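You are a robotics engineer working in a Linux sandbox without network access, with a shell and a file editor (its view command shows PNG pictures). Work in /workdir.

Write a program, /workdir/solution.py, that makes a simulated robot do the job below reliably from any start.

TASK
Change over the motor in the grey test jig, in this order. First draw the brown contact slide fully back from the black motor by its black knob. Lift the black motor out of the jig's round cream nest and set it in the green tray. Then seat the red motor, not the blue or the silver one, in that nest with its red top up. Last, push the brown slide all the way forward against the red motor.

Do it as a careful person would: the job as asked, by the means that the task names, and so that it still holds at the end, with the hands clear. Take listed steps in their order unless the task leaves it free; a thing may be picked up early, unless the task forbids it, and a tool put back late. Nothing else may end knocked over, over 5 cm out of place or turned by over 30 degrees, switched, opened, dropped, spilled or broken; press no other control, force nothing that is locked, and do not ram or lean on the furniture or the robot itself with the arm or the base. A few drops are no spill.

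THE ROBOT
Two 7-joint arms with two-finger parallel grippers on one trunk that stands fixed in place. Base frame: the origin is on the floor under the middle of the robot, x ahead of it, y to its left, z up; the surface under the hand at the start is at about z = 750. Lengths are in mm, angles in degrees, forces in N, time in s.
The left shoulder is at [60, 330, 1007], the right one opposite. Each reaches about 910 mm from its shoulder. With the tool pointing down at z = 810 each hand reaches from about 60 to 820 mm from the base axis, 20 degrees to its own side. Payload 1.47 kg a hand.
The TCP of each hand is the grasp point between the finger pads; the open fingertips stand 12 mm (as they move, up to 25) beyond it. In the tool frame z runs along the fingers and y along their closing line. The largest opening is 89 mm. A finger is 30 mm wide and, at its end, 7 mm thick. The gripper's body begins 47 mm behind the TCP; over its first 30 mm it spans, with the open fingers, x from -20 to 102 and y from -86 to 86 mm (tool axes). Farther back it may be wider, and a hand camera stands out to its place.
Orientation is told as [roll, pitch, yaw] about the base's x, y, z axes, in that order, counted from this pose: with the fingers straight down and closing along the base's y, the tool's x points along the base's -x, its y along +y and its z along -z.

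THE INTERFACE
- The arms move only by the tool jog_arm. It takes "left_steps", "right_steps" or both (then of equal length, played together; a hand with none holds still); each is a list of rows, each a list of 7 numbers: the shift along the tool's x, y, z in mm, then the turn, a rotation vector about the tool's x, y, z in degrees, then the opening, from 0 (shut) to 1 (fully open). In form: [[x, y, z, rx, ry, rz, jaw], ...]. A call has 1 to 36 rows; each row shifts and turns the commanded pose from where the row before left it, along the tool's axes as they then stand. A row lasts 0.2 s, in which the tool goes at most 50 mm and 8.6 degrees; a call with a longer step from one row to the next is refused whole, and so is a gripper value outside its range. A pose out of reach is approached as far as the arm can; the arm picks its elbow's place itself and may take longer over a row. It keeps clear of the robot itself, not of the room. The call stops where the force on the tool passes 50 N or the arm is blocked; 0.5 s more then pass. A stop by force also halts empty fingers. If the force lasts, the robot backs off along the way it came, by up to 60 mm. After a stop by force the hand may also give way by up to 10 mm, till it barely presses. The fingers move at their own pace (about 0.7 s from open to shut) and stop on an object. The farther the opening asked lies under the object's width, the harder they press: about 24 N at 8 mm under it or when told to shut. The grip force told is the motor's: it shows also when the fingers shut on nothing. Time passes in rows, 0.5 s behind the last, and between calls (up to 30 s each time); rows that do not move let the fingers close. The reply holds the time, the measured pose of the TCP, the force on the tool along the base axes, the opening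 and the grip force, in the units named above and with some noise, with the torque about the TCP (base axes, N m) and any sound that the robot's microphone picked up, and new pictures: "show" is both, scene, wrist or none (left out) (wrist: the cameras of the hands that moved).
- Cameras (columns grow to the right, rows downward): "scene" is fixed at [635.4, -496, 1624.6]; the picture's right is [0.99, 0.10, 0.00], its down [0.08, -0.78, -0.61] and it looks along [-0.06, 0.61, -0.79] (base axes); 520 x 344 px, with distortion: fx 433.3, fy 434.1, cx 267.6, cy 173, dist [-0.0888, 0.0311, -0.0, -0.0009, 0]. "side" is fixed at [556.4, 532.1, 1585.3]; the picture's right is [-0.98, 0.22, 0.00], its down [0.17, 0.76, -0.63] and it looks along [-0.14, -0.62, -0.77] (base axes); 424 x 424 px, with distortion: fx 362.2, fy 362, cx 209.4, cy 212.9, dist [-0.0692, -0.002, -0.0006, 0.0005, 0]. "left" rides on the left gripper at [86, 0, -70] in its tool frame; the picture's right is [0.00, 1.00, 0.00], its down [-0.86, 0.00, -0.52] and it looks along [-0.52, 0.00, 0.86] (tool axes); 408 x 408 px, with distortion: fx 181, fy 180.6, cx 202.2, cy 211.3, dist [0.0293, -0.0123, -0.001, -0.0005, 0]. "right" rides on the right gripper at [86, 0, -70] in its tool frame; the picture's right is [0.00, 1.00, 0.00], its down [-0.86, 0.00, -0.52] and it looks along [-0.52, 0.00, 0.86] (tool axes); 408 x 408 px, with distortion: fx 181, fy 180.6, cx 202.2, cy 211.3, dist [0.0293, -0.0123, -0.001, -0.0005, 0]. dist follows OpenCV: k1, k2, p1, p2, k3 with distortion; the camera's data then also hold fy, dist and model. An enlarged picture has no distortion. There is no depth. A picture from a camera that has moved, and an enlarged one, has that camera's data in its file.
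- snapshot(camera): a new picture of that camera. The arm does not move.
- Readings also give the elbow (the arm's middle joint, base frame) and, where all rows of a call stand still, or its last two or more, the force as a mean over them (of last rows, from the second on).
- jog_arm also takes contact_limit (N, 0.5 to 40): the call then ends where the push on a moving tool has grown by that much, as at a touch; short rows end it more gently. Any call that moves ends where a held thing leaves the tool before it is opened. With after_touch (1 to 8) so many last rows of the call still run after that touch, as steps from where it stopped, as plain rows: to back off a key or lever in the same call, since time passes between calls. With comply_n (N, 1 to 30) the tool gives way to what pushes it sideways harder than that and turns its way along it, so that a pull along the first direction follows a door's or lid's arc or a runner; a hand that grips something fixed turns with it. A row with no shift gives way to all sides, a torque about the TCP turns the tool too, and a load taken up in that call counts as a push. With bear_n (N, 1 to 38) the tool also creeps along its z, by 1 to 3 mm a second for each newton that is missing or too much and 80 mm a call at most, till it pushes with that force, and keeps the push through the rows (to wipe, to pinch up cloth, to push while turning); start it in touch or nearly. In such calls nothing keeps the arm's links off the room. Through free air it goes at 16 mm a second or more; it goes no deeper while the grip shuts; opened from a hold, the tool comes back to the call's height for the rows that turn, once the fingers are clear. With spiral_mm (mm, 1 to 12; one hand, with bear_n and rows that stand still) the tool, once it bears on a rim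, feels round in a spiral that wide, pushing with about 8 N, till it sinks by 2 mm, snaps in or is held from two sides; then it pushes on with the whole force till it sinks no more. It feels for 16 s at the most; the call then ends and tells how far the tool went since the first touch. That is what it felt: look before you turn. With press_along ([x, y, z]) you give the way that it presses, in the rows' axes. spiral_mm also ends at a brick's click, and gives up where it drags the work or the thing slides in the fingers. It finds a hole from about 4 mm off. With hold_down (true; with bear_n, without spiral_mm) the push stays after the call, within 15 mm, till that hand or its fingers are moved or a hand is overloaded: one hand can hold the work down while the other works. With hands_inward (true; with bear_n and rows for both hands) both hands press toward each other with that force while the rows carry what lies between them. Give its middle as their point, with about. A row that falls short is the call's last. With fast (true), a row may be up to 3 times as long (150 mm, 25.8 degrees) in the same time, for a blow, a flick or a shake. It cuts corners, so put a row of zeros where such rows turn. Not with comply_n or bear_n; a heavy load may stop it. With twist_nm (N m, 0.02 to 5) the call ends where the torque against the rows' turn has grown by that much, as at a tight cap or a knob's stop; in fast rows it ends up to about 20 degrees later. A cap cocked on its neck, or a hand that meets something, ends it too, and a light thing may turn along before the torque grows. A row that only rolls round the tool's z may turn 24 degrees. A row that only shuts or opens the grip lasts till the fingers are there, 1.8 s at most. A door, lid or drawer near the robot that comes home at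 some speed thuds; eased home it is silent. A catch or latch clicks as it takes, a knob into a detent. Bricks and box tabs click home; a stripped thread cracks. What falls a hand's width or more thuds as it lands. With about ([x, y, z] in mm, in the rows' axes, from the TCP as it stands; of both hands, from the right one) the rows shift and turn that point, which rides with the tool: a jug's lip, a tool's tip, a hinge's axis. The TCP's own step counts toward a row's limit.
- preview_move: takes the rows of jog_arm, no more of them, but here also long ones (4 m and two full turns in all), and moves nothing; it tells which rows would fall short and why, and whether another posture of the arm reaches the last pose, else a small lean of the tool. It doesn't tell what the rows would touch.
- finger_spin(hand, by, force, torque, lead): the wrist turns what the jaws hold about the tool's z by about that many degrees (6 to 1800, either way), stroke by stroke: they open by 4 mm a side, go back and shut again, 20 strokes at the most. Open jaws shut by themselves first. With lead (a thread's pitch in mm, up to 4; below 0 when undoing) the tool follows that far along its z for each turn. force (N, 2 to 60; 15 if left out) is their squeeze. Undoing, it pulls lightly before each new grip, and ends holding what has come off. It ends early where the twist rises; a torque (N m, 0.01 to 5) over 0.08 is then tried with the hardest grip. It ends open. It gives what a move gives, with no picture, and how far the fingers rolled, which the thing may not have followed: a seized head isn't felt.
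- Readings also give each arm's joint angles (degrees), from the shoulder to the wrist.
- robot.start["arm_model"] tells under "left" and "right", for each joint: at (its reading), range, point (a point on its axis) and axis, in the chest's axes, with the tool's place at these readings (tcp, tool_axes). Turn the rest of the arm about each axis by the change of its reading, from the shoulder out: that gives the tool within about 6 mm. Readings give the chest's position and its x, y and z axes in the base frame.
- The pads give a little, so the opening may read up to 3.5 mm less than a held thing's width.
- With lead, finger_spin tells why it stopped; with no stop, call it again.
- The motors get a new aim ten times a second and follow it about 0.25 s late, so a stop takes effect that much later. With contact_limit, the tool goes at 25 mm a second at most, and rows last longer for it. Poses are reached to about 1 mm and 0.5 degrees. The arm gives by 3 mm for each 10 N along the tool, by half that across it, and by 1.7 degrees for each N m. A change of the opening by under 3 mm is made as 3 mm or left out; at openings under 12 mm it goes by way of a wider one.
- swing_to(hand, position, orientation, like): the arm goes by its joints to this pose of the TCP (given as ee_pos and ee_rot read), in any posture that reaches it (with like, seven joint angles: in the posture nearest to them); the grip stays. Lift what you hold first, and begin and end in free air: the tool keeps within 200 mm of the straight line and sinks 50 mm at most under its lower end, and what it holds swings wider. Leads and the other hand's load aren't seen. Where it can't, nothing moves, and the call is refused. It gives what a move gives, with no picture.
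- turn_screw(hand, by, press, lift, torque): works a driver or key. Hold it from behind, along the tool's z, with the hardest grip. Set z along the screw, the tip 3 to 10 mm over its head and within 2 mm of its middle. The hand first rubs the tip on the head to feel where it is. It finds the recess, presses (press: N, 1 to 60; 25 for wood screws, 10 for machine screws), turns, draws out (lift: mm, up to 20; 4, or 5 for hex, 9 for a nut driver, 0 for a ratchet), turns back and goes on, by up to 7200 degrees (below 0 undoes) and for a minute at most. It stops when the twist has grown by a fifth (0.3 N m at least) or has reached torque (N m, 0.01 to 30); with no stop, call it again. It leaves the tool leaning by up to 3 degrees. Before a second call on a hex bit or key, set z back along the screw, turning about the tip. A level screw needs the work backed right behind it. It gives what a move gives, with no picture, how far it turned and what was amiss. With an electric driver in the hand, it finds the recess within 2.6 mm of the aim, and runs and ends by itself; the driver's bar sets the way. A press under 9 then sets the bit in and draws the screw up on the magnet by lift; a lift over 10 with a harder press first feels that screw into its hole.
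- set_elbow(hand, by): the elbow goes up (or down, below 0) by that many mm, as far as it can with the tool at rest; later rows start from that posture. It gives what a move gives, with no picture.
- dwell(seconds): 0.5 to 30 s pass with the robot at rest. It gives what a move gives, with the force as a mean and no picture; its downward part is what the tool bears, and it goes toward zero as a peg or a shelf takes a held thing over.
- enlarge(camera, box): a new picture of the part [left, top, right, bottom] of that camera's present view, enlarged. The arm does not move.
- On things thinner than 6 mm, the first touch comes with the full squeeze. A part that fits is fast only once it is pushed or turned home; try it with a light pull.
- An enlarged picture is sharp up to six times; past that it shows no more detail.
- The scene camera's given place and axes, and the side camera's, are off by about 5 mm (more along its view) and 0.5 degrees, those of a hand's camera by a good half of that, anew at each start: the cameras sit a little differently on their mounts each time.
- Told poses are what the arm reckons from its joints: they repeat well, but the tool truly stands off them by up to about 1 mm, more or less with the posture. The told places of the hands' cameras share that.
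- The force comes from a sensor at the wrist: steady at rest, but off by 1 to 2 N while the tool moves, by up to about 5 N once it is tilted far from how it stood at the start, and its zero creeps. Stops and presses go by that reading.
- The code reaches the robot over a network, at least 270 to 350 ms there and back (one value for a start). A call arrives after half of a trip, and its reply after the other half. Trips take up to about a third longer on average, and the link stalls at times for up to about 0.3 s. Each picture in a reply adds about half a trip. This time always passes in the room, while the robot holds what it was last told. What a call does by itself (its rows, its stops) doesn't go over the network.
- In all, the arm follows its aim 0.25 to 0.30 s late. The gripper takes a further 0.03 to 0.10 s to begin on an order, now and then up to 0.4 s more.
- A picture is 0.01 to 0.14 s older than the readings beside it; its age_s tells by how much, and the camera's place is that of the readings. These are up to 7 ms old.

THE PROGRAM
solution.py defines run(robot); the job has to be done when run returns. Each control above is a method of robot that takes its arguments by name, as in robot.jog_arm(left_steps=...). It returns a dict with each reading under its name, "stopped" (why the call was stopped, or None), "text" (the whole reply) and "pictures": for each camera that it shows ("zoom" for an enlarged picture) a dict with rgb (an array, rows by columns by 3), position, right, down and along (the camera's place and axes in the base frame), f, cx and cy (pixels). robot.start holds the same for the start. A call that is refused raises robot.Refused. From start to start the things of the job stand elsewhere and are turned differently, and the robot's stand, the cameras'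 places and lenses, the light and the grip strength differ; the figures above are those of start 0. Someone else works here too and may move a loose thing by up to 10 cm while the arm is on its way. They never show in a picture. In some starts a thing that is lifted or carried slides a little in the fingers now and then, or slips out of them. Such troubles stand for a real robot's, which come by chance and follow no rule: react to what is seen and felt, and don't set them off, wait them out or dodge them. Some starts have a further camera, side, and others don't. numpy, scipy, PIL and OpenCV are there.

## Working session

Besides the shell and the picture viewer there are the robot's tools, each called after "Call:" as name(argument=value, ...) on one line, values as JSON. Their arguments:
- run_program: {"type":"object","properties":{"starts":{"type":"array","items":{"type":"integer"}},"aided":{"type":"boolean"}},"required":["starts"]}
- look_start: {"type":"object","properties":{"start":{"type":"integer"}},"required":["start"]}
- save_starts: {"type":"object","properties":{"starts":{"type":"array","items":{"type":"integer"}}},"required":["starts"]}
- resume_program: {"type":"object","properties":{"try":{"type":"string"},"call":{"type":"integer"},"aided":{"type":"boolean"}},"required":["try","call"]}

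Start 0 reads:
clock: 0.0
left_ee_pos: [441.9, 138.4, 1043.7]
left_ee_rot: [-0.1, -0.1, 0.0]
left_force: [0.0, 0.0, 0.0]
left_moment: [0.0, 0.0, 0.0]
left_finger_gap: 88.9
left_finger_force: 0.0
left_joint angles: [43.7, -10.6, -15.6, 115.3, -2.9, 74.8, -150.9]
left_elbow: [67.1, 343.1, 1304.0]
right_ee_pos: [423.1, -186.6, 1039.7]
right_ee_rot: [0.1, 0.0, -0.1]
right_force: [0.0, 0.0, 0.0]
right_moment: [0.0, 0.0, 0.0]
right_finger_gap: 88.9
right_finger_force: 0.1
right_joint angles: [81.1, -28.4, -48.4, 121.6, -21.1, 78.9, -139.3]
right_elbow: [82.0, -442.9, 1281.0]
chest position: [-0.0, -0.0, 1006.9]
chest axes: [[1.0, -0.0002, 0.0], [0.0002, 1.0, 0.0], [0.0, 0.0, 1.0]]
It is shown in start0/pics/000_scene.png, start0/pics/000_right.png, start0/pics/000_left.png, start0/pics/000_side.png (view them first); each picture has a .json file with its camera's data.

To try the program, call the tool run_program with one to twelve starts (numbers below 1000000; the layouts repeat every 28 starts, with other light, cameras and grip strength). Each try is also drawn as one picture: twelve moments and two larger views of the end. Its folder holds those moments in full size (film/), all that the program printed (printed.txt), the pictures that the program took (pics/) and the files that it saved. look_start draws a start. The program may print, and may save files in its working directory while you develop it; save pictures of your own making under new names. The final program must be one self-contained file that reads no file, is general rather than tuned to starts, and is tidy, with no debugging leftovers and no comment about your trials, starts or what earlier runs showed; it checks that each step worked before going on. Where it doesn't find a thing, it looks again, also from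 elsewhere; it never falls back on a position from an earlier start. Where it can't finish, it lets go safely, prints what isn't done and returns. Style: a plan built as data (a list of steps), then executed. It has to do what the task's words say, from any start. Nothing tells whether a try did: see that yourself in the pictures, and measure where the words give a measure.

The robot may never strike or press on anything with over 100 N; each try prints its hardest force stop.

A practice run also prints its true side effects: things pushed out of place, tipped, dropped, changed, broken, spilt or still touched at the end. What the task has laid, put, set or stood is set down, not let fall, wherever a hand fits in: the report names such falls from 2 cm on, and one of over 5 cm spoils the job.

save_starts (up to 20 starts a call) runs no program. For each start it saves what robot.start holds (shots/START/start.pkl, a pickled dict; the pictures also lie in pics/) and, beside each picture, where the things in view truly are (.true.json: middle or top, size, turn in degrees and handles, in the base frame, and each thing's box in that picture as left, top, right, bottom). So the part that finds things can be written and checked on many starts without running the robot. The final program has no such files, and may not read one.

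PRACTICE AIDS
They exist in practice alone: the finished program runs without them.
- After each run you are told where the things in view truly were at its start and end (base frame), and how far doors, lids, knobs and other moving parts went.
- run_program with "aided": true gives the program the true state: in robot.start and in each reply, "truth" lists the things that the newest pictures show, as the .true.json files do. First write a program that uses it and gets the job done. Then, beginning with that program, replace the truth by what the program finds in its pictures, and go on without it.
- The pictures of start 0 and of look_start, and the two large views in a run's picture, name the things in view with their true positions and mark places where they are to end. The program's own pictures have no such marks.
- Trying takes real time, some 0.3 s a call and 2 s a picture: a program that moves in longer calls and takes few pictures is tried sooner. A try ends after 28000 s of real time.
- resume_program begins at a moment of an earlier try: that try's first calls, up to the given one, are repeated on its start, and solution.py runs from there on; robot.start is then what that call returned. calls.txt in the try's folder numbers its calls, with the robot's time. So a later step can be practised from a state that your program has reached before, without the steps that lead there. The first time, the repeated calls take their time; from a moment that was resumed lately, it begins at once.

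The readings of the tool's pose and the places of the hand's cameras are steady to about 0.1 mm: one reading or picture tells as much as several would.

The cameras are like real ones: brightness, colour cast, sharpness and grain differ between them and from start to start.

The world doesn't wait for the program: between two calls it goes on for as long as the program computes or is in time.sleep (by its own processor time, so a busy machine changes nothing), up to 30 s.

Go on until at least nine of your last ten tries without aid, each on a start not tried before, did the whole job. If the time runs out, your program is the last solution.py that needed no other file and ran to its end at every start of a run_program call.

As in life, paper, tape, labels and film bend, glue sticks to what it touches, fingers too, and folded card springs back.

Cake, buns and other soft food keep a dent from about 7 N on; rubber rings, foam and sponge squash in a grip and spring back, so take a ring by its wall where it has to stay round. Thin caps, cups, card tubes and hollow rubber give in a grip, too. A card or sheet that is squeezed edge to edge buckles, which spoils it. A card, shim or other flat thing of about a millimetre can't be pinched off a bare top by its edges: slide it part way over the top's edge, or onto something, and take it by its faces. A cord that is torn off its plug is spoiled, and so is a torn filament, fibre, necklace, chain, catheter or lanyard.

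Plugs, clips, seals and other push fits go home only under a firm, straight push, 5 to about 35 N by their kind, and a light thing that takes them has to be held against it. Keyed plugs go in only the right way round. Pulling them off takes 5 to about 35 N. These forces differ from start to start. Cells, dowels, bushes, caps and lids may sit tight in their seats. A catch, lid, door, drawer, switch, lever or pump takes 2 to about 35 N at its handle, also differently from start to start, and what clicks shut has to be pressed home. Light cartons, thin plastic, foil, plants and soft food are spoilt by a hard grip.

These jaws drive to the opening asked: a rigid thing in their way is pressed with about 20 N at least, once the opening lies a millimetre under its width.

```bash
cd /workdir; ls -laR . | head -60; cat start0/pics/*.json
```

```text
.:
total 16
drwxr-xr-x  4 agent agent 4096 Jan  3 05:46 .
drwxr-xr-x 22 root  root  4096 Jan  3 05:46 ..
drwxr-xr-x  2 agent agent 4096 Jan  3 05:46 pics
drwxr-xr-x  3 agent agent 4096 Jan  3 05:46 start0

./pics:
total 8
drwxr-xr-x 2 agent agent 4096 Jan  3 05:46 .
drwxr-xr-x 4 agent agent 4096 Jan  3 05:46 ..

./start0:
total 12
drwxr-xr-x 3 agent agent 4096 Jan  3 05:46 .
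drwxr-xr-x 4 agent agent 4096 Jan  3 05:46 ..
drwxr-xr-x 2 agent agent 4096 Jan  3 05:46 pics

./start0/pics:
total 1128
drwxr-xr-x 2 agent agent   4096 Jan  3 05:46 .
drwxr-xr-x 3 agent agent   4096 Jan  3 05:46 ..
-rw-r--r-- 1 agent agent    272 Jan  1  1970 000_left.json
-rw-r--r-- 1 agent agent 283476 Jan  1  1970 000_left.png
-rw-r--r-- 1 agent agent    272 Jan  1  1970 000_right.json
-rw-r--r-- 1 agent agent 243095 Jan  1  1970 000_right.png
-rw-r--r-- 1 agent agent    272 Jan  1  1970 000_scene.json
-rw-r--r-- 1 agent agent 287063 Jan  1  1970 000_scene.png
-rw-r--r-- 1 agent agent    275 Jan  1  1970 000_side.json
-rw-r--r-- 1 agent agent 305229 Jan  1  1970 000_side.png
{"position": [355.9, 140.0, 1112.7], "right": [0.0018, 1.0, -0.001], "down": [0.8553, -0.001, 0.5181], "along": [0.5181, -0.0017, -0.8553], "f": 181.0, "cx": 202.2, "cy": 211.3, "fy": 180.6, "dist": [0.0293, -0.0123, -0.001, -0.0005, 0], "model": "radial", "age_s": 0.022}{"position": [336.5, -186.4, 1108.8], "right": [0.0017, 1.0, 0.002], "down": [0.8565, -0.0025, 0.5161], "along": [0.5161, 0.0009, -0.8565], "f": 181.0, "cx": 202.2, "cy": 211.3, "fy": 180.6, "dist": [0.0293, -0.0123, -0.001, -0.0005, 0], "model": "radial", "age_s": 0.048}{"position": [635.4, -496.0, 1624.6], "right": [0.995, 0.0999, 0.0], "down": [0.0788, -0.7849, -0.6146], "along": [-0.0614, 0.6116, -0.7888], "f": 433.3, "cx": 267.6, "cy": 173.0, "fy": 434.1, "dist": [-0.0888, 0.0311, -0.0, -0.0009, 0], "model": "radial", "age_s": 0.037}{"position": [556.4, 532.1, 1585.3], "right": [-0.9754, 0.2207, 0.0], "down": [0.1709, 0.7552, -0.6328], "along": [-0.1396, -0.6172, -0.7743], "f": 362.2, "cx": 209.4, "cy": 212.9, "fy": 362.0, "dist": [-0.0692, -0.002, -0.0006, 0.0005, 0], "model": "radial", "age_s": 0.049}
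```

View /workdir/start0/pics/000_scene.png

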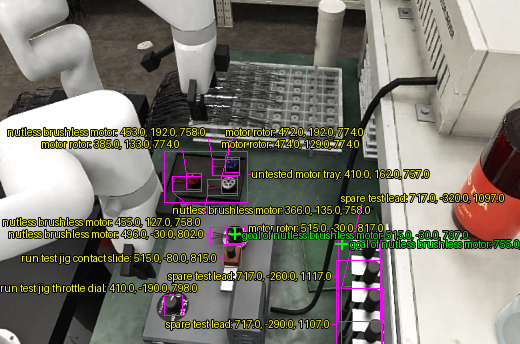

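View /workdir/start0/pics/000_right.png

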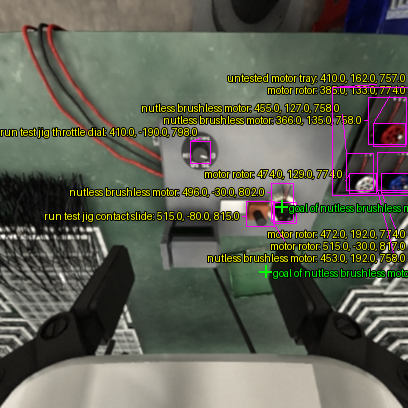

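View /workdir/start0/pics/000_left.png

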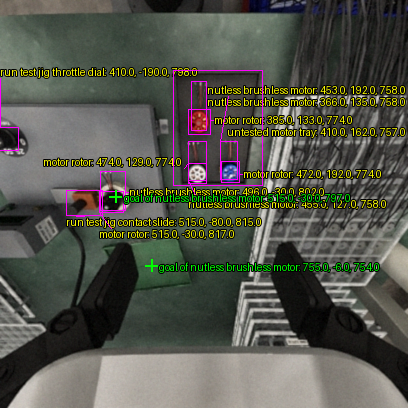

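View /workdir/start0/pics/000_side.png

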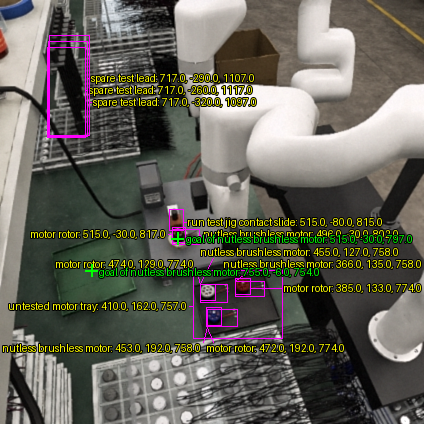

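Call:
save_starts(starts=[0,1,2,3,4,5,6,7,8,9,10,11,12,13,14,15])

```text
shots/0: start.pkl, pics/000_scene.true.json, pics/000_right.true.json, pics/000_left.true.json, pics/000_side.true.json
shots/1: start.pkl, pics/000_scene.true.json, pics/000_right.true.json, pics/000_left.true.json, pics/000_side.true.json
shots/2: start.pkl, pics/000_scene.true.json, pics/000_right.true.json, pics/000_left.true.json, pics/000_side.true.json
shots/3: start.pkl, pics/000_scene.true.json, pics/000_right.true.json, pics/000_left.true.json, pics/000_side.true.json
shots/4: start.pkl, pics/000_scene.true.json, pics/000_right.true.json, pics/000_left.true.json, pics/000_side.true.json
shots/5: start.pkl, pics/000_scene.true.json, pics/000_right.true.json, pics/000_left.true.json, pics/000_side.true.json
shots/6: start.pkl, pics/000_scene.true.json, pics/000_right.true.json, pics/000_left.true.json, pics/000_side.true.json
shots/7: start.pkl, pics/000_scene.true.json, pics/000_right.true.json, pics/000_left.true.json, pics/000_side.true.json
shots/8: start.pkl, pics/000_scene.true.json, pics/000_right.true.json, pics/000_left.true.json, pics/000_side.true.json
shots/9: start.pkl, pics/000_scene.true.json, pics/000_right.true.json, pics/000_left.true.json, pics/000_side.true.json
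shots/10: start.pkl, pics/000_scene.true.json, pics/000_right.true.json, pics/000_left.true.json, pics/000_side.true.json
shots/11: start.pkl, pics/000_scene.true.json, pics/000_right.true.json, pics/000_left.true.json, pics/000_side.true.json
shots/12: start.pkl, pics/000_scene.true.json, pics/000_right.true.json, pics/000_left.true.json, pics/000_side.true.json
shots/13: start.pkl, pics/000_scene.true.json, pics/000_right.true.json, pics/000_left.true.json, pics/000_side.true.json
shots/14: start.pkl, pics/000_scene.true.json, pics/000_right.true.json, pics/000_left.true.json, pics/000_side.true.json
shots/15: start.pkl, pics/000_scene.true.json, pics/000_right.true.json, pics/000_left.true.json, pics/000_side.true.json
```

```bash
cd /workdir; ls shots/0 shots/0/pics; cat shots/0/pics/000_left.true.json; echo; cat shots/0/pics/000_scene.true.json; python -c "
import pickle
s=pickle.load(open('shots/0/start.pkl','rb'))
for k,v in s.items():
    if k!='pictures': print(k,v)
for k,v in s['pictures'].items(): print(k,{a:(b if a!='rgb' else b.shape) for a,b in v.items()})
"; nproc; python -V; pip list 2>/dev/null
```

```text
shots/0:
pics
start.pkl

shots/0/pics:
000_left.json
000_left.png
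000_left.true.json
000_right.json
000_right.png
000_right.true.json
000_scene.json
000_scene.png
000_scene.true.json
000_side.json
000_side.png
000_side.true.json
{"time_s": 0.0, "things": [{"name": "run test jig contact slide", "centre": [515.0, -80.0, 815.0], "handles": [[515.0, -82.0, 839.0]], "moves": "slides", "axis": [0.0, 1.0, 0.0], "now": 36.0, "shut_open": [0.0, 36.0], "box": [66, 190, 102, 215]}, {"name": "nutless brushless motor", "centre": [496.0, -30.0, 802.0], "size": [35.0, 72.0, 9.0], "yaw": -90.0, "tilt": 0, "foot_top_z": [797.0, 806.0], "box": [100, 171, 125, 210]}, {"name": "tested motor tray", "top": [755.0, -6.0, 754.0], "size": [186.0, 176.0], "yaw": -79.0}, {"name": "nutless brushless motor", "centre": [366.0, 135.0, 758.0], "size": [35.0, 72.0, 9.0], "yaw": -96.0, "tilt": 0, "foot_top_z": [754.0, 763.0], "box": [191, 81, 206, 130]}, {"name": "run test jig nest", "top": [515.0, -30.0, 797.0], "size": [40.0, 40.0], "yaw": -90.0}, {"name": "run test jig throttle dial", "centre": [410.0, -190.0, 798.0], "handles": [[410.0, -190.0, 801.0]], "moves": "turns", "axis": [0.0, 0.0, -1.0], "pivot": [410.0, -190.0, 785.0], "now": 0.0, "shut_open": [0.0, 150.0], "box": [-17, 127, 18, 150]}, {"name": "motor rotor", "centre": [474.0, 129.0, 774.0], "moves": "turns", "axis": [0.0, 0.0, 1.0], "pivot": [474.0, 129.0, 774.0], "now": 0.0, "shut_open": [0.0, 360.0], "box": [188, 163, 206, 183]}, {"name": "motor rotor", "centre": [385.0, 133.0, 774.0], "moves": "turns", "axis": [0.0, 0.0, 1.0], "pivot": [385.0, 133.0, 774.0], "now": 0.0, "shut_open": [0.0, 360.0], "box": [188, 109, 210, 134]}, {"name": "motor rotor", "centre": [472.0, 192.0, 774.0], "moves": "turns", "axis": [0.0, 0.0, 1.0], "pivot": [472.0, 192.0, 774.0], "now": 0.0, "shut_open": [0.0, 360.0], "box":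 [221, 161, 239, 182]}, {"name": "nutless brushless motor", "centre": [455.0, 127.0, 758.0], "size": [35.0, 72.0, 9.0], "yaw": -85.0, "tilt": 0, "foot_top_z": [754.0, 763.0], "box": [188, 141, 206, 180]}, {"name": "motor rotor", "centre": [515.0, -30.0, 817.0], "moves": "turns", "axis": [0.0, 0.0, 1.0], "pivot": [515.0, -30.0, 817.0], "now": 0.0, "shut_open": [0.0, 360.0], "box": [99, 191, 123, 212]}, {"name": "nutless brushless motor", "centre": [453.0, 192.0, 758.0], "size": [35.0, 72.0, 9.0], "yaw": -91.0, "tilt": 0, "foot_top_z": [754.0, 763.0], "box": [220, 141, 237, 179]}, {"name": "untested motor tray", "centre": [410.0, 162.0, 757.0], "size": [136.0, 188.0, 14.0], "yaw": -90.0, "tilt": 0, "foot_top_z": [750.0, 764.0], "box": [173, 70, 262, 185]}, {"name": "spare test lead", "centre": [717.0, -260.0, 1117.0], "size": [14.0, 14.0, 230.0], "yaw": -90.0, "tilt": 0, "foot_top_z": [1002.0, 1232.0]}, {"name": "spare test lead", "centre": [717.0, -290.0, 1107.0], "size": [14.0, 14.0, 250.0], "yaw": -90.0, "tilt": 0, "foot_top_z": [982.0, 1232.0]}, {"name": "spare test lead", "centre": [717.0, -320.0, 1097.0], "size": [14.0, 14.0, 270.0], "yaw": -90.0, "tilt": 0, "foot_top_z": [962.0, 1232.0]}]}
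{"time_s": 0.0, "things": [{"name": "run test jig contact slide", "centre": [515.0, -80.0, 815.0], "handles": [[515.0, -82.0, 839.0]], "moves": "slides", "axis": [0.0, 1.0, 0.0], "now": 36.0, "shut_open": [0.0, 36.0], "box": [223, 244, 241, 267]}, {"name": "nutless brushless motor", "centre": [496.0, -30.0, 802.0], "size": [35.0, 72.0, 9.0], "yaw": -90.0, "tilt": 0, "foot_top_z": [797.0, 806.0], "box": [210, 227, 244, 245]}, {"name": "tested motor tray", "top": [755.0, -6.0, 754.0], "size": [186.0, 176.0], "yaw": -79.0}, {"name": "nutless brushless motor", "centre": [366.0, 135.0, 758.0], "size": [35.0, 72.0, 9.0], "yaw": -96.0, "tilt": 0, "foot_top_z": [754.0, 763.0], "box": [172, 176, 201, 191]}, {"name": "run test jig nest", "top": [515.0, -30.0, 797.0], "size": [40.0, 40.0], "yaw": -90.0}, {"name": "run test jig throttle dial", "centre": [410.0, -190.0, 798.0], "handles": [[410.0, -190.0, 801.0]], "moves": "turns", "axis": [0.0, 0.0, -1.0], "pivot": [410.0, -190.0, 785.0], "now": 0.0, "shut_open": [0.0, 150.0], "box": [164, 295, 182, 315]}, {"name": "motor rotor", "centre": [474.0, 129.0, 774.0], "moves": "turns", "axis": [0.0, 0.0, 1.0], "pivot": [474.0, 129.0, 774.0], "now": 0.0, "shut_open": [0.0, 360.0], "box": [221, 176, 237, 193]}, {"name": "motor rotor", "centre": [385.0, 133.0, 774.0], "moves": "turns", "axis": [0.0, 0.0, 1.0], "pivot": [385.0, 133.0, 774.0], "now": 0.0, "shut_open": [0.0, 360.0], "box": [186, 173, 201, 189]}, {"name": "motor rotor", "centre": [472.0, 192.0, 774.0], "moves": "turns", "axis": [0.0, 0.0, 1.0], "pivot": [472.0, 192.0, 774.0], "now": 0.0, "shut_open": [0.0, 360.0], "box": [225, 157, 239, 172]}, {"name": "nutless brushless motor", "centre": [455.0, 127.0, 758.0], "size": [35.0, 72.0, 9.0], "yaw": -85.0, "tilt": 0, "foot_top_z": [754.0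, 763.0], "box": [207, 179, 237, 195]}, {"name": "motor rotor", "centre": [515.0, -30.0, 817.0], "moves": "turns", "axis": [0.0, 0.0, 1.0], "pivot": [515.0, -30.0, 817.0], "now": 0.0, "shut_open": [0.0, 360.0], "box": [226, 225, 244, 243]}, {"name": "nutless brushless motor", "centre": [453.0, 192.0, 758.0], "size": [35.0, 72.0, 9.0], "yaw": -91.0, "tilt": 0, "foot_top_z": [754.0, 763.0], "box": [212, 159, 239, 175]}, {"name": "untested motor tray", "centre": [410.0, 162.0, 757.0], "size": [136.0, 188.0, 14.0], "yaw": -90.0, "tilt": 0, "foot_top_z": [750.0, 764.0], "box": [164, 151, 247, 202]}, {"name": "spare test lead", "centre": [717.0, -260.0, 1117.0], "size": [14.0, 14.0, 230.0], "yaw": -90.0, "tilt": 0, "foot_top_z": [1002.0, 1232.0], "box": [338, 235, 380, 321]}, {"name": "spare test lead", "centre": [717.0, -290.0, 1107.0], "size": [14.0, 14.0, 250.0], "yaw": -90.0, "tilt": 0, "foot_top_z": [982.0, 1232.0], "box": [336, 260, 381, 346]}, {"name": "spare test lead", "centre": [717.0, -320.0, 1097.0], "size": [14.0, 14.0, 270.0], "yaw": -90.0, "tilt": 0, "foot_top_z": [962.0, 1232.0], "box": [341, 288, 382, 356]}]}stopped None
text clock: 0.0
left_ee_pos: [441.9, 138.4, 1043.7]
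left_ee_rot: [-0.1, -0.1, 0.0]
left_force: [0.0, 0.0, 0.0]
left_moment: [0.0, 0.0, 0.0]
left_finger_gap: 88.9
left_finger_force: 0.0
left_joint angles: [43.7, -10.6, -15.6, 115.3, -2.9, 74.8, -150.9]
left_elbow: [67.1, 343.1, 1304.0]
right_ee_pos: [423.1, -186.6, 1039.7]
right_ee_rot: [0.1, 0.0, -0.1]
right_force: [0.0, 0.0, 0.0]
right_moment: [0.0, 0.0, 0.0]
right_finger_gap: 88.9
right_finger_force: 0.1
right_joint angles: [81.1, -28.4, -48.4, 121.6, -21.1, 78.9, -139.3]
right_elbow: [82.0, -442.9, 1281.0]
chest position: [-0.0, -0.0, 1006.9]
chest axes: [[1.0, -0.0002, 0.0], [0.0002, 1.0, 0.0], [0.0, 0.0, 1.0]]
clock 0.0
left_ee_pos [441.9, 138.4, 1043.7]
left_ee_rot [-0.1, -0.1, 0.0]
left_force [0.0, 0.0, 0.0]
left_moment [0.0, 0.0, 0.0]
left_finger_gap 88.9
left_finger_force 0.0
left_joint angles [43.7, -10.6, -15.6, 115.3, -2.9, 74.8, -150.9]
left_elbow [67.1, 343.1, 1304.0]
right_ee_pos [423.1, -186.6, 1039.7]
right_ee_rot [0.1, 0.0, -0.1]
right_force [0.0, 0.0, 0.0]
right_moment [0.0, 0.0, 0.0]
right_finger_gap 88.9
right_finger_force 0.1
right_joint angles [81.1, -28.4, -48.4, 121.6, -21.1, 78.9, -139.3]
right_elbow [82.0, -442.9, 1281.0]
chest position [-0.0, -0.0, 1006.9]
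chest axes [[1.0, -0.0002, 0.0], [0.0002, 1.0, 0.0], [0.0, 0.0, 1.0]]
arm_model {'left': {'at': [43.67, -10.62, -15.56, 115.28, -2.93, 74.84, -150.9], 'range': [[-175.0, 175.0], [-116.0, 118.0], [-175.0, 175.0], [-3.0, 181.0], [-175.0, 175.0], [-95.0, 178.0], [-175.0, 175.0]], 'point': [[60.0, 330.0, 0.0], [60.0, 330.0, 0.0], [21.0, 367.3, 288.0], [66.6, 343.1, 297.3], [375.0, 175.8, 283.3], [375.0, 175.8, 283.3], [441.6, 138.7, 186.4]], 'axis': [[0.0, 0.0, -1.0], [0.6906, 0.7233, 0.0], [0.1333, -0.1272, -0.9829], [0.4746, 0.8788, -0.0494], [-0.8436, 0.4702, 0.2593], [0.4868, 0.8735, -0.0001], [-0.002, 0.0012, 1.0]], 'slides': [False, False, False, False, False, False, False], 'tcp': [441.9, 138.5, 36.6], 'tool_axes': [[-1.0, 0.0006, -0.002], [0.0006, 1.0, -0.0012], [0.002, -0.0012, -1.0]]}, 'right': {'at': [81.12, -28.37, -48.36, 121.61, -21.13, 78.87, -139.3], 'range': [[-175.0, 175.0], [-116.0, 118.0], [-175.0, 175.0], [-3.0, 181.0], [-175.0, 175.0], [-95.0, 178.0], [-175.0, 175.0]], 'point': [[60.0, -330.0, 0.0], [60.0, -330.0, 0.0], [38.5, -467.5, 257.8], [82.0, -443.3, 274.4], [365.7, -236.4, 279.4], [365.7, -236.4, 279.4], [423.3, -186.7, 182.5]], 'axis': [[0.0, 0.0, 1.0], [-0.988, 0.1544, 0.0], [-0.0734, -0.4694, 0.8799], [-0.5549, 0.7523, 0.3551], [0.7442, 0.6397, -0.1923], [-0.6516, 0.7586, 0.0014], [-0.0004, 0.0015, -1.0]], 'slides': [False, False, False, False, False, False, False], 'tcp': [423.3, -186.5, 32.7], 'tool_axes': [[-1.0, 0.0007, 0.0004], [0.0007, 1.0, 0.0015], [-0.0004, 0.0015, -1.0]]}}
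scene {'position': array([ 635.4, -496. , 1624.6]), 'right': array([0.995 , 0.0999, 0.    ]), 'down': array([ 0.0788, -0.7849, -0.6146]), 'along': array([-0.0614,  0.6116, -0.7888]), 'f': 433.3, 'cx': 267.6, 'cy': 173.0, 'fy': 434.1, 'dist': array([-0.0888,  0.0311, -0.    , -0.0009,  0.    ]), 'model': 'radial', 'age_s': 0.037, 'rgb': (344, 520, 3)}
right {'position': array([ 336.5, -186.4, 1108.8]), 'right': array([0.0017, 1.    , 0.002 ]), 'down': array([ 0.8565, -0.0025,  0.5161]), 'along': array([ 0.5161,  0.0009, -0.8565]), 'f': 181.0, 'cx': 202.2, 'cy': 211.3, 'fy': 180.6, 'dist': array([ 0.0293, -0.0123, -0.001 , -0.0005,  0.    ]), 'model': 'radial', 'age_s': 0.048, 'rgb': (408, 408, 3)}
left {'position': array([ 355.9,  140. , 1112.7]), 'right': array([ 0.0018,  1.    , -0.001 ]), 'down': array([ 0.8553, -0.001 ,  0.5181]), 'along': array([ 0.5181, -0.0017, -0.8553]), 'f': 181.0, 'cx': 202.2, 'cy': 211.3, 'fy': 180.6, 'dist': array([ 0.0293, -0.0123, -0.001 , -0.0005,  0.    ]), 'model': 'radial', 'age_s': 0.022, 'rgb': (408, 408, 3)}
side {'position': array([ 556.4,  532.1, 1585.3]), 'right': array([-0.9754,  0.2207,  0.    ]), 'down': array([ 0.1709,  0.7552, -0.6328]), 'along': array([-0.1396, -0.6172, -0.7743]), 'f': 362.2, 'cx': 209.4, 'cy': 212.9, 'fy': 362.0, 'dist': array([-0.0692, -0.002 , -0.0006,  0.0005,  0.    ]), 'model': 'radial', 'age_s': 0.049, 'rgb': (424, 424, 3)}
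2
Python 3.13.15
```

```bash
cd /workdir; mkdir -p dev; cat > dev/summ.py <<'E'
import pickle,json,glob,sys
import numpy as np
for d in sorted(glob.glob('shots/*'),key=lambda s:int(s.split('/')[1])):
    s=pickle.load(open(d+'/start.pkl','rb'))
    th={}
    for f in glob.glob(d+'/pics/*.true.json'):
        for t in json.load(open(f))['things']:
            th[(t['name'],tuple(t.get('centre',t.get('top'))))]=t
    print('==',d,s['left_ee_pos'],s['right_ee_pos'],s['chest position'],list(s['pictures']))
    for k,t in sorted(th.items()):
        if 'spare' in k[0]: 
            continue
        print('   ',k[0],k[1],t.get('size'),t.get('yaw'),t.get('axis') if 'slide' in k[0] else '',t.get('handles') or '',t.get('shut_open') if 'slide' in k[0] else '', t.get('now') if 'slide' in k[0] else '')
    print('    spare',[k[1] for k in th if 'spare' in k[0]])
E
python dev/summ.py; python -c "
import cv2,scipy,numpy;print(cv2.__version__,scipy.__version__,numpy.__version__)"
```

```text
== shots/0 [441.9, 138.4, 1043.7] [423.1, -186.6, 1039.7] [-0.0, -0.0, 1006.9] ['scene', 'right', 'left', 'side']
    motor rotor (385.0, 133.0, 774.0) None None    
    motor rotor (472.0, 192.0, 774.0) None None    
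    motor rotor (474.0, 129.0, 774.0) None None    
    motor rotor (515.0, -30.0, 817.0) None None    
    nutless brushless motor (366.0, 135.0, 758.0) [35.0, 72.0, 9.0] -96.0    
    nutless brushless motor (453.0, 192.0, 758.0) [35.0, 72.0, 9.0] -91.0    
    nutless brushless motor (455.0, 127.0, 758.0) [35.0, 72.0, 9.0] -85.0    
    nutless brushless motor (496.0, -30.0, 802.0) [35.0, 72.0, 9.0] -90.0    
    run test jig contact slide (515.0, -80.0, 815.0) None None [0.0, 1.0, 0.0] [[515.0, -82.0, 839.0]] [0.0, 36.0] 36.0
    run test jig nest (515.0, -30.0, 797.0) [40.0, 40.0] -90.0    
    run test jig throttle dial (410.0, -190.0, 798.0) None None  [[410.0, -190.0, 801.0]]  
    tested motor tray (755.0, -6.0, 754.0) [186.0, 176.0] -79.0    
    untested motor tray (410.0, 162.0, 757.0) [136.0, 188.0, 14.0] -90.0    
    spare [(717.0, -260.0, 1117.0), (717.0, -290.0, 1107.0), (717.0, -320.0, 1097.0)]
== shots/1 [380.4, 92.6, 1096.0] [408.6, -217.0, 1053.1] [-0.0, -0.1, 1007.0] ['scene', 'right', 'left', 'side']
    clip lead (362.0, -370.0, 725.0) None None    
    clip lead (371.0, -382.0, 726.0) None None    
    motor rotor (435.0, 133.0, 774.0) None None    
    motor rotor (522.0, 192.0, 774.0) None None    
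    motor rotor (524.0, 129.0, 774.0) None None    
    motor rotor (565.0, -30.0, 817.0) None None    
    nutless brushless motor (416.0, 135.0, 758.0) [35.0, 72.0, 9.0] -96.0    
    nutless brushless motor (505.0, 127.0, 758.0) [35.0, 72.0, 9.0] -85.0    
    nutless brushless motor (546.0, -30.0, 802.0) [35.0, 72.0, 9.0] -90.0    
    run test jig contact slide (565.0, -80.0, 815.0) None None [0.0, 1.0, 0.0] [[565.0, -82.0, 839.0]] [0.0, 36.0] 36.0
    run test jig nest (565.0, -30.0, 797.0) [40.0, 40.0] -90.0    
    run test jig throttle dial (460.0, -190.0, 798.0) None None  [[460.0, -190.0, 801.0]]  
    tested motor tray (828.0, -52.0, 754.0) [186.0, 176.0] 117.0    
    untested motor tray (460.0, 162.0, 757.0) [136.0, 188.0, 14.0] -90.0    
    spare [(767.0, -260.0, 1117.0), (767.0, -290.0, 1107.0)]
== shots/2 [446.1, 123.8, 1047.8] [429.5, -172.9, 1033.1] [0.1, 0.0, 1006.8] ['scene', 'right', 'left', 'side']
    clip lead (362.0, -370.0, 725.0) None None    
    motor rotor (435.0, 133.0, 774.0) None None    
    motor rotor (522.0, 192.0, 774.0) None None    
    motor rotor (524.0, 129.0, 774.0) None None    
    motor rotor (565.0, -30.0, 817.0) None None    
    nutless brushless motor (416.0, 135.0, 758.0) [35.0, 72.0, 9.0] -96.0    
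    nutless brushless motor (503.0, 192.0, 758.0) [35.0, 72.0, 9.0] -91.0    
    nutless brushless motor (505.0, 127.0, 758.0) [35.0, 72.0, 9.0] -85.0    
    nutless brushless motor (546.0, -30.0, 802.0) [35.0, 72.0, 9.0] -90.0    
    run test jig contact slide (565.0, -80.0, 815.0) None None [0.0, 1.0, 0.0] [[565.0, -82.0, 839.0]] [0.0, 36.0] 36.0
    run test jig nest (565.0, -30.0, 797.0) [40.0, 40.0] -90.0    
    run test jig throttle dial (460.0, -190.0, 798.0) None None  [[460.0, -190.0, 801.0]]  
    tested motor tray (792.0, -50.0, 754.0) [186.0, 176.0] 77.0    
    untested motor tray (460.0, 162.0, 757.0) [136.0, 188.0, 14.0] -90.0    
    spare [(767.0, -260.0, 1117.0), (767.0, -290.0, 1107.0)]
== shots/3 [416.7, 201.3, 1084.3] [408.8, -216.8, 1045.2] [0.1, 0.0, 1006.9] ['scene', 'right', 'left', 'side']
    clip lead (362.0, -370.0, 725.0) None None    
    clip lead (371.0, -382.0, 726.0) None None    
    clip lead (382.0, -397.0, 729.0) None None    
    motor rotor (435.0, 133.0, 774.0) None None    
    motor rotor (522.0, 192.0, 774.0) None None    
    motor rotor (524.0, 129.0, 774.0) None None    
    motor rotor (565.0, -30.0, 817.0) None None    
    nutless brushless motor (416.0, 135.0, 758.0) [35.0, 72.0, 9.0] -96.0    
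    nutless brushless motor (503.0, 192.0, 758.0) [35.0, 72.0, 9.0] -91.0    
    nutless brushless motor (505.0, 127.0, 758.0) [35.0, 72.0, 9.0] -85.0    
    nutless brushless motor (546.0, -30.0, 802.0) [35.0, 72.0, 9.0] -90.0    
    run test jig contact slide (565.0, -80.0, 815.0) None None [0.0, 1.0, 0.0] [[565.0, -82.0, 839.0]] [0.0, 36.0] 36.0
    run test jig nest (565.0, -30.0, 797.0) [40.0, 40.0] -90.0    
    run test jig throttle dial (460.0, -190.0, 798.0) None None  [[460.0, -190.0, 801.0]]  
    tested motor tray (807.0, 90.0, 754.0) [186.0, 176.0] 174.0    
    untested motor tray (460.0, 162.0, 757.0) [136.0, 188.0, 14.0] -90.0    
    spare []
== shots/4 [370.0, 128.2, 1097.0] [360.4, -152.7, 1103.5] [0.0, 0.0, 1007.1] ['scene', 'right', 'left', 'side']
    clip lead (412.0, -369.0, 725.0) None None    
    clip lead (421.0, -382.0, 726.0) None None    
    motor rotor (485.0, 133.0, 774.0) None None    
    motor rotor (572.0, 192.0, 774.0) None None    
    motor rotor (574.0, 129.0, 774.0) None None    
    motor rotor (615.0, -30.0, 817.0) None None    
    nutless brushless motor (466.0, 135.0, 758.0) [35.0, 72.0, 9.0] -96.0    
    nutless brushless motor (553.0, 192.0, 758.0) [35.0, 72.0, 9.0] -91.0    
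    nutless brushless motor (555.0, 127.0, 758.0) [35.0, 72.0, 9.0] -84.0    
    nutless brushless motor (596.0, -30.0, 802.0) [35.0, 72.0, 9.0] -90.0    
    run test jig contact slide (615.0, -80.0, 815.0) None None [0.0, 1.0, 0.0] [[615.0, -82.0, 839.0]] [0.0, 36.0] 36.0
    run test jig nest (615.0, -30.0, 797.0) [40.0, 40.0] -90.0    
    run test jig throttle dial (510.0, -190.0, 798.0) None None  [[510.0, -190.0, 801.0]]  
    tested motor tray (885.0, 92.0, 754.0) [186.0, 176.0] -38.0    
    untested motor tray (510.0, 162.0, 757.0) [136.0, 188.0, 14.0] -90.0    
    spare []
== shots/5 [429.9, 172.1, 1044.0] [420.8, -192.5, 1024.4] [0.1, -0.1, 1006.9] ['scene', 'right', 'left', 'side']
    motor rotor (385.0, 133.0, 774.0) None None    
    motor rotor (472.0, 192.0, 774.0) None None    
    motor rotor (474.0, 129.0, 774.0) None None    
    motor rotor (515.0, -30.0, 817.0) None None    
    nutless brushless motor (366.0, 135.0, 758.0) [35.0, 72.0, 9.0] -96.0    
    nutless brushless motor (453.0, 192.0, 758.0) [35.0, 72.0, 9.0] -91.0    
    nutless brushless motor (455.0, 127.0, 758.0) [35.0, 72.0, 9.0] -85.0    
    nutless brushless motor (496.0, -30.0, 802.0) [35.0, 72.0, 9.0] -90.0    
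    run test jig contact slide (515.0, -80.0, 815.0) None None [0.0, 1.0, 0.0] [[515.0, -82.0, 839.0]] [0.0, 36.0] 36.0
    run test jig nest (515.0, -30.0, 797.0) [40.0, 40.0] -90.0    
    run test jig throttle dial (410.0, -190.0, 798.0) None None  [[410.0, -190.0, 801.0]]  
    tested motor tray (808.0, 78.0, 754.0) [186.0, 176.0] -37.0    
    untested motor tray (410.0, 162.0, 757.0) [136.0, 188.0, 14.0] -90.0    
    spare [(717.0, -260.0, 1117.0), (717.0, -290.0, 1107.0), (717.0, -320.0, 1097.0)]
== shots/6 [419.2, 196.4, 1030.1] [413.4, -207.6, 1057.3] [-0.0, 0.0, 1007.0] ['scene', 'right', 'left', 'side']
    clip lead (362.0, -320.0, 725.0) None None    
    clip lead (371.0, -332.0, 726.0) None None    
    clip lead (382.0, -347.0, 729.0) None None    
    motor rotor (435.0, 183.0, 774.0) None None    
    motor rotor (522.0, 242.0, 774.0) None None    
    motor rotor (524.0, 179.0, 774.0) None None    
    motor rotor (565.0, 20.0, 817.0) None None    
    nutless brushless motor (416.0, 185.0, 758.0) [35.0, 72.0, 9.0] -96.0    
    nutless brushless motor (503.0, 242.0, 758.0) [35.0, 72.0, 9.0] -91.0    
    nutless brushless motor (505.0, 177.0, 758.0) [35.0, 72.0, 9.0] -85.0    
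    nutless brushless motor (546.0, 20.0, 802.0) [35.0, 72.0, 9.0] -90.0    
    run test jig contact slide (565.0, -30.0, 815.0) None None [0.0, 1.0, 0.0] [[565.0, -32.0, 839.0]] [0.0, 36.0] 36.0
    run test jig nest (565.0, 20.0, 797.0) [40.0, 40.0] -90.0    
    run test jig throttle dial (460.0, -140.0, 798.0) None None  [[460.0, -140.0, 801.0]]  
    tested motor tray (846.0, -9.0, 754.0) [186.0, 176.0] -26.0    
    untested motor tray (460.0, 212.0, 757.0) [136.0, 188.0, 14.0] -90.0    
    spare []
== shots/7 [417.6, 199.6, 1037.0] [444.7, -128.3, 1041.4] [0.1, 0.1, 1007.0] ['scene', 'right', 'left', 'side']
    motor rotor (435.0, 183.0, 774.0) None None    
    motor rotor (522.0, 242.0, 774.0) None None    
    motor rotor (524.0, 179.0, 774.0) None None    
    motor rotor (565.0, 20.0, 817.0) None None    
    nutless brushless motor (416.0, 185.0, 758.0) [35.0, 72.0, 9.0] -96.0    
    nutless brushless motor (503.0, 242.0, 758.0) [35.0, 72.0, 9.0] -91.0    
    nutless brushless motor (505.0, 177.0, 758.0) [35.0, 72.0, 9.0] -84.0    
    nutless brushless motor (546.0, 20.0, 802.0) [35.0, 72.0, 9.0] -90.0    
    run test jig contact slide (565.0, -30.0, 815.0) None None [0.0, 1.0, 0.0] [[565.0, -32.0, 839.0]] [0.0, 36.0] 36.0
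    run test jig nest (565.0, 20.0, 797.0) [40.0, 40.0] -90.0    
    run test jig throttle dial (460.0, -140.0, 798.0) None None  [[460.0, -140.0, 801.0]]  
    tested motor tray (835.0, 175.0, 754.0) [186.0, 176.0] 0.0    
    untested motor tray (460.0, 212.0, 757.0) [136.0, 188.0, 14.0] -90.0    
    spare [(767.0, -210.0, 1117.0), (767.0, -240.0, 1107.0), (767.0, -270.0, 1097.0)]
== shots/8 [447.9, 118.2, 1030.9] [361.9, -150.5, 1091.8] [0.1, -0.0, 1007.0] ['scene', 'right', 'left', 'side']
    clip lead (412.0, -369.0, 725.0) None None    
    clip lead (421.0, -382.0, 726.0) None None    
    motor rotor (485.0, 133.0, 774.0) None None    
    motor rotor (572.0, 192.0, 774.0) None None    
    motor rotor (574.0, 129.0, 774.0) None None    
    motor rotor (615.0, -30.0, 817.0) None None    
    motor tray pack (558.0, 400.0, 715.0) [280.0, 584.0, 268.0] -90.0    
    nutless brushless motor (466.0, 135.0, 758.0) [35.0, 72.0, 9.0] -96.0    
    nutless brushless motor (553.0, 192.0, 758.0) [35.0, 72.0, 9.0] -91.0    
    nutless brushless motor (555.0, 127.0, 758.0) [35.0, 72.0, 9.0] -84.0    
    nutless brushless motor (596.0, -30.0, 802.0) [35.0, 72.0, 9.0] -90.0    
    run test jig contact slide (615.0, -80.0, 815.0) None None [0.0, 1.0, 0.0] [[615.0, -82.0, 839.0]] [0.0, 36.0] 36.0
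    run test jig nest (615.0, -30.0, 797.0) [40.0, 40.0] -90.0    
    run test jig throttle dial (510.0, -190.0, 798.0) None None  [[510.0, -190.0, 801.0]]  
    tested motor tray (858.0, 10.0, 754.0) [186.0, 176.0] -8.0    
    untested motor tray (510.0, 162.0, 757.0) [136.0, 188.0, 14.0] -90.0    
    spare []
== shots/9 [369.2, 130.8, 1112.4] [392.3, -245.4, 1103.2] [0.1, -0.0, 1007.0] ['scene', 'right', 'left', 'side']
    motor rotor (435.0, 133.0, 774.0) None None    
    motor rotor (522.0, 192.0, 774.0) None None    
    motor rotor (524.0, 129.0, 774.0) None None    
    motor rotor (565.0, -30.0, 817.0) None None    
    nutless brushless motor (416.0, 135.0, 758.0) [35.0, 72.0, 9.0] -96.0    
    nutless brushless motor (505.0, 127.0, 758.0) [35.0, 72.0, 9.0] -85.0    
    nutless brushless motor (546.0, -30.0, 802.0) [35.0, 72.0, 9.0] -90.0    
    run test jig contact slide (565.0, -80.0, 815.0) None None [0.0, 1.0, 0.0] [[565.0, -82.0, 839.0]] [0.0, 36.0] 36.0
    run test jig nest (565.0, -30.0, 797.0) [40.0, 40.0] -90.0    
    run test jig throttle dial (460.0, -190.0, 798.0) None None  [[460.0, -190.0, 801.0]]  
    tested motor tray (881.0, -36.0, 754.0) [186.0, 176.0] 102.0    
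    untested motor tray (460.0, 162.0, 757.0) [136.0, 188.0, 14.0] -90.0    
    spare [(767.0, -260.0, 1117.0), (767.0, -290.0, 1107.0), (767.0, -320.0, 1097.0), (767.0, -350.0, 1087.0)]
== shots/10 [448.1, 114.2, 1034.8] [391.6, -246.9, 1117.5] [0.0, 0.0, 1007.0] ['scene', 'right', 'left', 'side']
    motor rotor (385.0, 83.0, 774.0) None None    
    motor rotor (472.0, 142.0, 774.0) None None    
    motor rotor (474.0, 79.0, 774.0) None None    
    motor rotor (515.0, -80.0, 817.0) None None    
    nutless brushless motor (366.0, 85.0, 758.0) [35.0, 72.0, 9.0] -96.0    
    nutless brushless motor (453.0, 142.0, 758.0) [35.0, 72.0, 9.0] -91.0    
    nutless brushless motor (455.0, 77.0, 758.0) [35.0, 72.0, 9.0] -85.0    
    nutless brushless motor (496.0, -80.0, 802.0) [35.0, 72.0, 9.0] -90.0    
    run test jig contact slide (515.0, -130.0, 815.0) None None [0.0, 1.0, 0.0] [[515.0, -132.0, 839.0]] [0.0, 36.0] 36.0
    run test jig nest (515.0, -80.0, 797.0) [40.0, 40.0] -90.0    
    run test jig throttle dial (410.0, -240.0, 798.0) None None  [[410.0, -240.0, 801.0]]  
    tested motor tray (846.0, -83.0, 754.0) [186.0, 176.0] -174.0    
    untested motor tray (410.0, 112.0, 757.0) [136.0, 188.0, 14.0] -90.0    
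    spare [(717.0, -310.0, 1117.0), (717.0, -340.0, 1107.0), (717.0, -370.0, 1097.0)]
== shots/11 [438.1, 150.6, 1034.1] [424.1, -184.8, 1051.9] [-0.1, -0.1, 1006.9] ['scene', 'right', 'left', 'side']
    clip lead (412.0, -370.0, 725.0) None None    
    clip lead (421.0, -382.0, 726.0) None None    
    motor rotor (485.0, 133.0, 774.0) None None    
    motor rotor (572.0, 192.0, 774.0) None None    
    motor rotor (574.0, 129.0, 774.0) None None    
    motor rotor (615.0, -30.0, 817.0) None None    
    motor tray pack (558.0, 400.0, 715.0) [280.0, 584.0, 268.0] -90.0    
    nutless brushless motor (466.0, 135.0, 758.0) [35.0, 72.0, 9.0] -96.0    
    nutless brushless motor (553.0, 192.0, 758.0) [35.0, 72.0, 9.0] -91.0    
    nutless brushless motor (555.0, 127.0, 758.0) [35.0, 72.0, 9.0] -85.0    
    nutless brushless motor (596.0, -30.0, 802.0) [35.0, 72.0, 9.0] -90.0    
    run test jig contact slide (615.0, -80.0, 815.0) None None [0.0, 1.0, 0.0] [[615.0, -82.0, 839.0]] [0.0, 36.0] 36.0
    run test jig nest (615.0, -30.0, 797.0) [40.0, 40.0] -90.0    
    run test jig throttle dial (510.0, -190.0, 798.0) None None  [[510.0, -190.0, 801.0]]  
    tested motor tray (841.0, -58.0, 754.0) [186.0, 176.0] -20.0    
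    untested motor tray (510.0, 162.0, 757.0) [136.0, 188.0, 14.0] -90.0    
    spare []
== shots/12 [423.4, 186.7, 1068.2] [438.0, -245.0, 1091.5] [-0.1, 0.1, 1006.9] ['scene', 'right', 'left', 'side']
    motor rotor (435.0, 133.0, 774.0) None None    
    motor rotor (522.0, 192.0, 774.0) None None    
    motor rotor (524.0, 129.0, 774.0) None None    
    nutless brushless motor (416.0, 135.0, 758.0) [35.0, 72.0, 9.0] -96.0    
    nutless brushless motor (503.0, 192.0, 758.0) [35.0, 72.0, 9.0] -91.0    
    nutless brushless motor (505.0, 127.0, 758.0) [35.0, 72.0, 9.0] -85.0    
    nutless brushless motor (546.0, -30.0, 802.0) [35.0, 72.0, 9.0] -90.0    
    run test jig contact slide (565.0, -80.0, 815.0) None None [0.0, 1.0, 0.0] [[565.0, -82.0, 839.0]] [0.0, 36.0] 36.0
    run test jig nest (565.0, -30.0, 797.0) [40.0, 40.0] -90.0    
    run test jig throttle dial (460.0, -190.0, 798.0) None None  [[460.0, -190.0, 801.0]]  
    tested motor tray (873.0, 67.0, 754.0) [186.0, 176.0] -40.0    
    untested motor tray (460.0, 162.0, 757.0) [136.0, 188.0, 14.0] -90.0    
    spare [(767.0, -260.0, 1117.0), (767.0, -290.0, 1107.0), (767.0, -320.0, 1097.0), (767.0, -350.0, 1087.0)]
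== shots/13 [370.6, 126.8, 1112.2] [428.3, -177.1, 1019.4] [-0.1, -0.2, 1006.9] ['scene', 'right', 'left', 'side']
    clip lead (412.0, -370.0, 725.0) None None    
    clip lead (421.0, -382.0, 726.0) None None    
    clip lead (432.0, -397.0, 729.0) None None    
    motor rotor (485.0, 133.0, 774.0) None None    
    motor rotor (572.0, 192.0, 774.0) None None    
    motor rotor (574.0, 129.0, 774.0) None None    
    motor rotor (615.0, -30.0, 817.0) None None    
    nutless brushless motor (466.0, 135.0, 758.0) [35.0, 72.0, 9.0] -96.0    
    nutless brushless motor (553.0, 192.0, 758.0) [35.0, 72.0, 9.0] -91.0    
    nutless brushless motor (555.0, 127.0, 758.0) [35.0, 72.0, 9.0] -85.0    
    nutless brushless motor (596.0, -30.0, 802.0) [35.0, 72.0, 9.0] -90.0    
    run test jig contact slide (615.0, -80.0, 815.0) None None [0.0, 1.0, 0.0] [[615.0, -82.0, 839.0]] [0.0, 36.0] 36.0
    run test jig nest (615.0, -30.0, 797.0) [40.0, 40.0] -90.0    
    run test jig throttle dial (510.0, -190.0, 798.0) None None  [[510.0, -190.0, 801.0]]  
    tested motor tray (874.0, 25.0, 754.0) [186.0, 176.0] -107.0    
    untested motor tray (510.0, 162.0, 757.0) [136.0, 188.0, 14.0] -90.0    
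    spare []
== shots/14 [427.3, 177.0, 1019.9] [425.6, -181.8, 1026.0] [0.1, -0.0, 1006.9] ['scene', 'right', 'left', 'side']
    motor rotor (385.0, 133.0, 774.0) None None    
    motor rotor (472.0, 192.0, 774.0) None None    
    motor rotor (474.0, 129.0, 774.0) None None    
    motor rotor (515.0, -30.0, 817.0) None None    
    nutless brushless motor (366.0, 135.0, 758.0) [35.0, 72.0, 9.0] -96.0    
    nutless brushless motor (453.0, 192.0, 758.0) [35.0, 72.0, 9.0] -91.0    
    nutless brushless motor (455.0, 127.0, 758.0) [35.0, 72.0, 9.0] -85.0    
    nutless brushless motor (496.0, -30.0, 802.0) [35.0, 72.0, 9.0] -90.0    
    run test jig contact slide (515.0, -80.0, 815.0) None None [0.0, 1.0, 0.0] [[515.0, -82.0, 839.0]] [0.0, 36.0] 36.0
    run test jig nest (515.0, -30.0, 797.0) [40.0, 40.0] -90.0    
    run test jig throttle dial (410.0, -190.0, 798.0) None None  [[410.0, -190.0, 801.0]]  
    tested motor tray (807.0, 90.0, 754.0) [186.0, 176.0] 106.0    
    untested motor tray (410.0, 162.0, 757.0) [136.0, 188.0, 14.0] -90.0    
    spare [(717.0, -260.0, 1117.0), (717.0, -290.0, 1107.0), (717.0, -320.0, 1097.0)]
== shots/15 [446.5, 121.4, 1039.9] [428.3, -175.5, 1045.3] [-0.3, -0.0, 1007.0] ['scene', 'right', 'left', 'side']
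    motor rotor (435.0, 133.0, 774.0) None None    
    motor rotor (522.0, 192.0, 774.0) None None    
    motor rotor (524.0, 129.0, 774.0) None None    
    motor rotor (565.0, -30.0, 817.0) None None    
    nutless brushless motor (416.0, 135.0, 758.0) [35.0, 72.0, 9.0] -96.0    
    nutless brushless motor (503.0, 192.0, 758.0) [35.0, 72.0, 9.0] -91.0    
    nutless brushless motor (505.0, 127.0, 758.0) [35.0, 72.0, 9.0] -85.0    
    nutless brushless motor (546.0, -30.0, 802.0) [35.0, 72.0, 9.0] -90.0    
    run test jig contact slide (565.0, -80.0, 815.0) None None [0.0, 1.0, 0.0] [[565.0, -82.0, 839.0]] [0.0, 36.0] 36.0
    run test jig nest (565.0, -30.0, 797.0) [40.0, 40.0] -90.0    
    run test jig throttle dial (460.0, -190.0, 798.0) None None  [[460.0, -190.0, 801.0]]  
    tested motor tray (855.0, 29.0, 754.0) [186.0, 176.0] 142.0    
    untested motor tray (460.0, 162.0, 757.0) [136.0, 188.0, 14.0] -90.0    
    spare [(767.0, -260.0, 1117.0), (767.0, -290.0, 1107.0), (767.0, -320.0, 1097.0)]
4.12.0 1.16.1 2.3.5
```

```bash
cd /workdir; cat > dev/mont.py <<'E'
import sys,cv2,numpy as np
out=sys.argv[1]; cols=int(sys.argv[2]); sc=float(sys.argv[3]); fs=sys.argv[4:]
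ims=[cv2.imread(f) for f in fs]
h=max(i.shape[0] for i in ims); w=max(i.shape[1] for i in ims)
rows=(len(ims)+cols-1)//cols
M=np.zeros((rows*h,cols*w,3),np.uint8)
for k,i in enumerate(ims):
    M[k//cols*h:k//cols*h+i.shape[0],k%cols*w:k%cols*w+i.shape[1]]=i
M=cv2.resize(M,None,fx=sc,fy=sc,interpolation=cv2.INTER_CUBIC if sc>1 else cv2.INTER_AREA)
for k,f in enumerate(fs):
    cv2.putText(M,f[-28:],(int(k%cols*w*sc)+2,int(k//cols*h*sc)+12),0,0.4,(0,255,255),1)
cv2.imwrite(out,M)
E
python dev/mont.py dev/m.png 2 1.9 shots/0/pics/000_{scene,side,left,right}.png
python dev/mont.py dev/m2.png 4 0.9 shots/{1,2,3,4,5,6,7,8,9,10,11,12}/pics/000_scene.png
```

```text
(no output)
```

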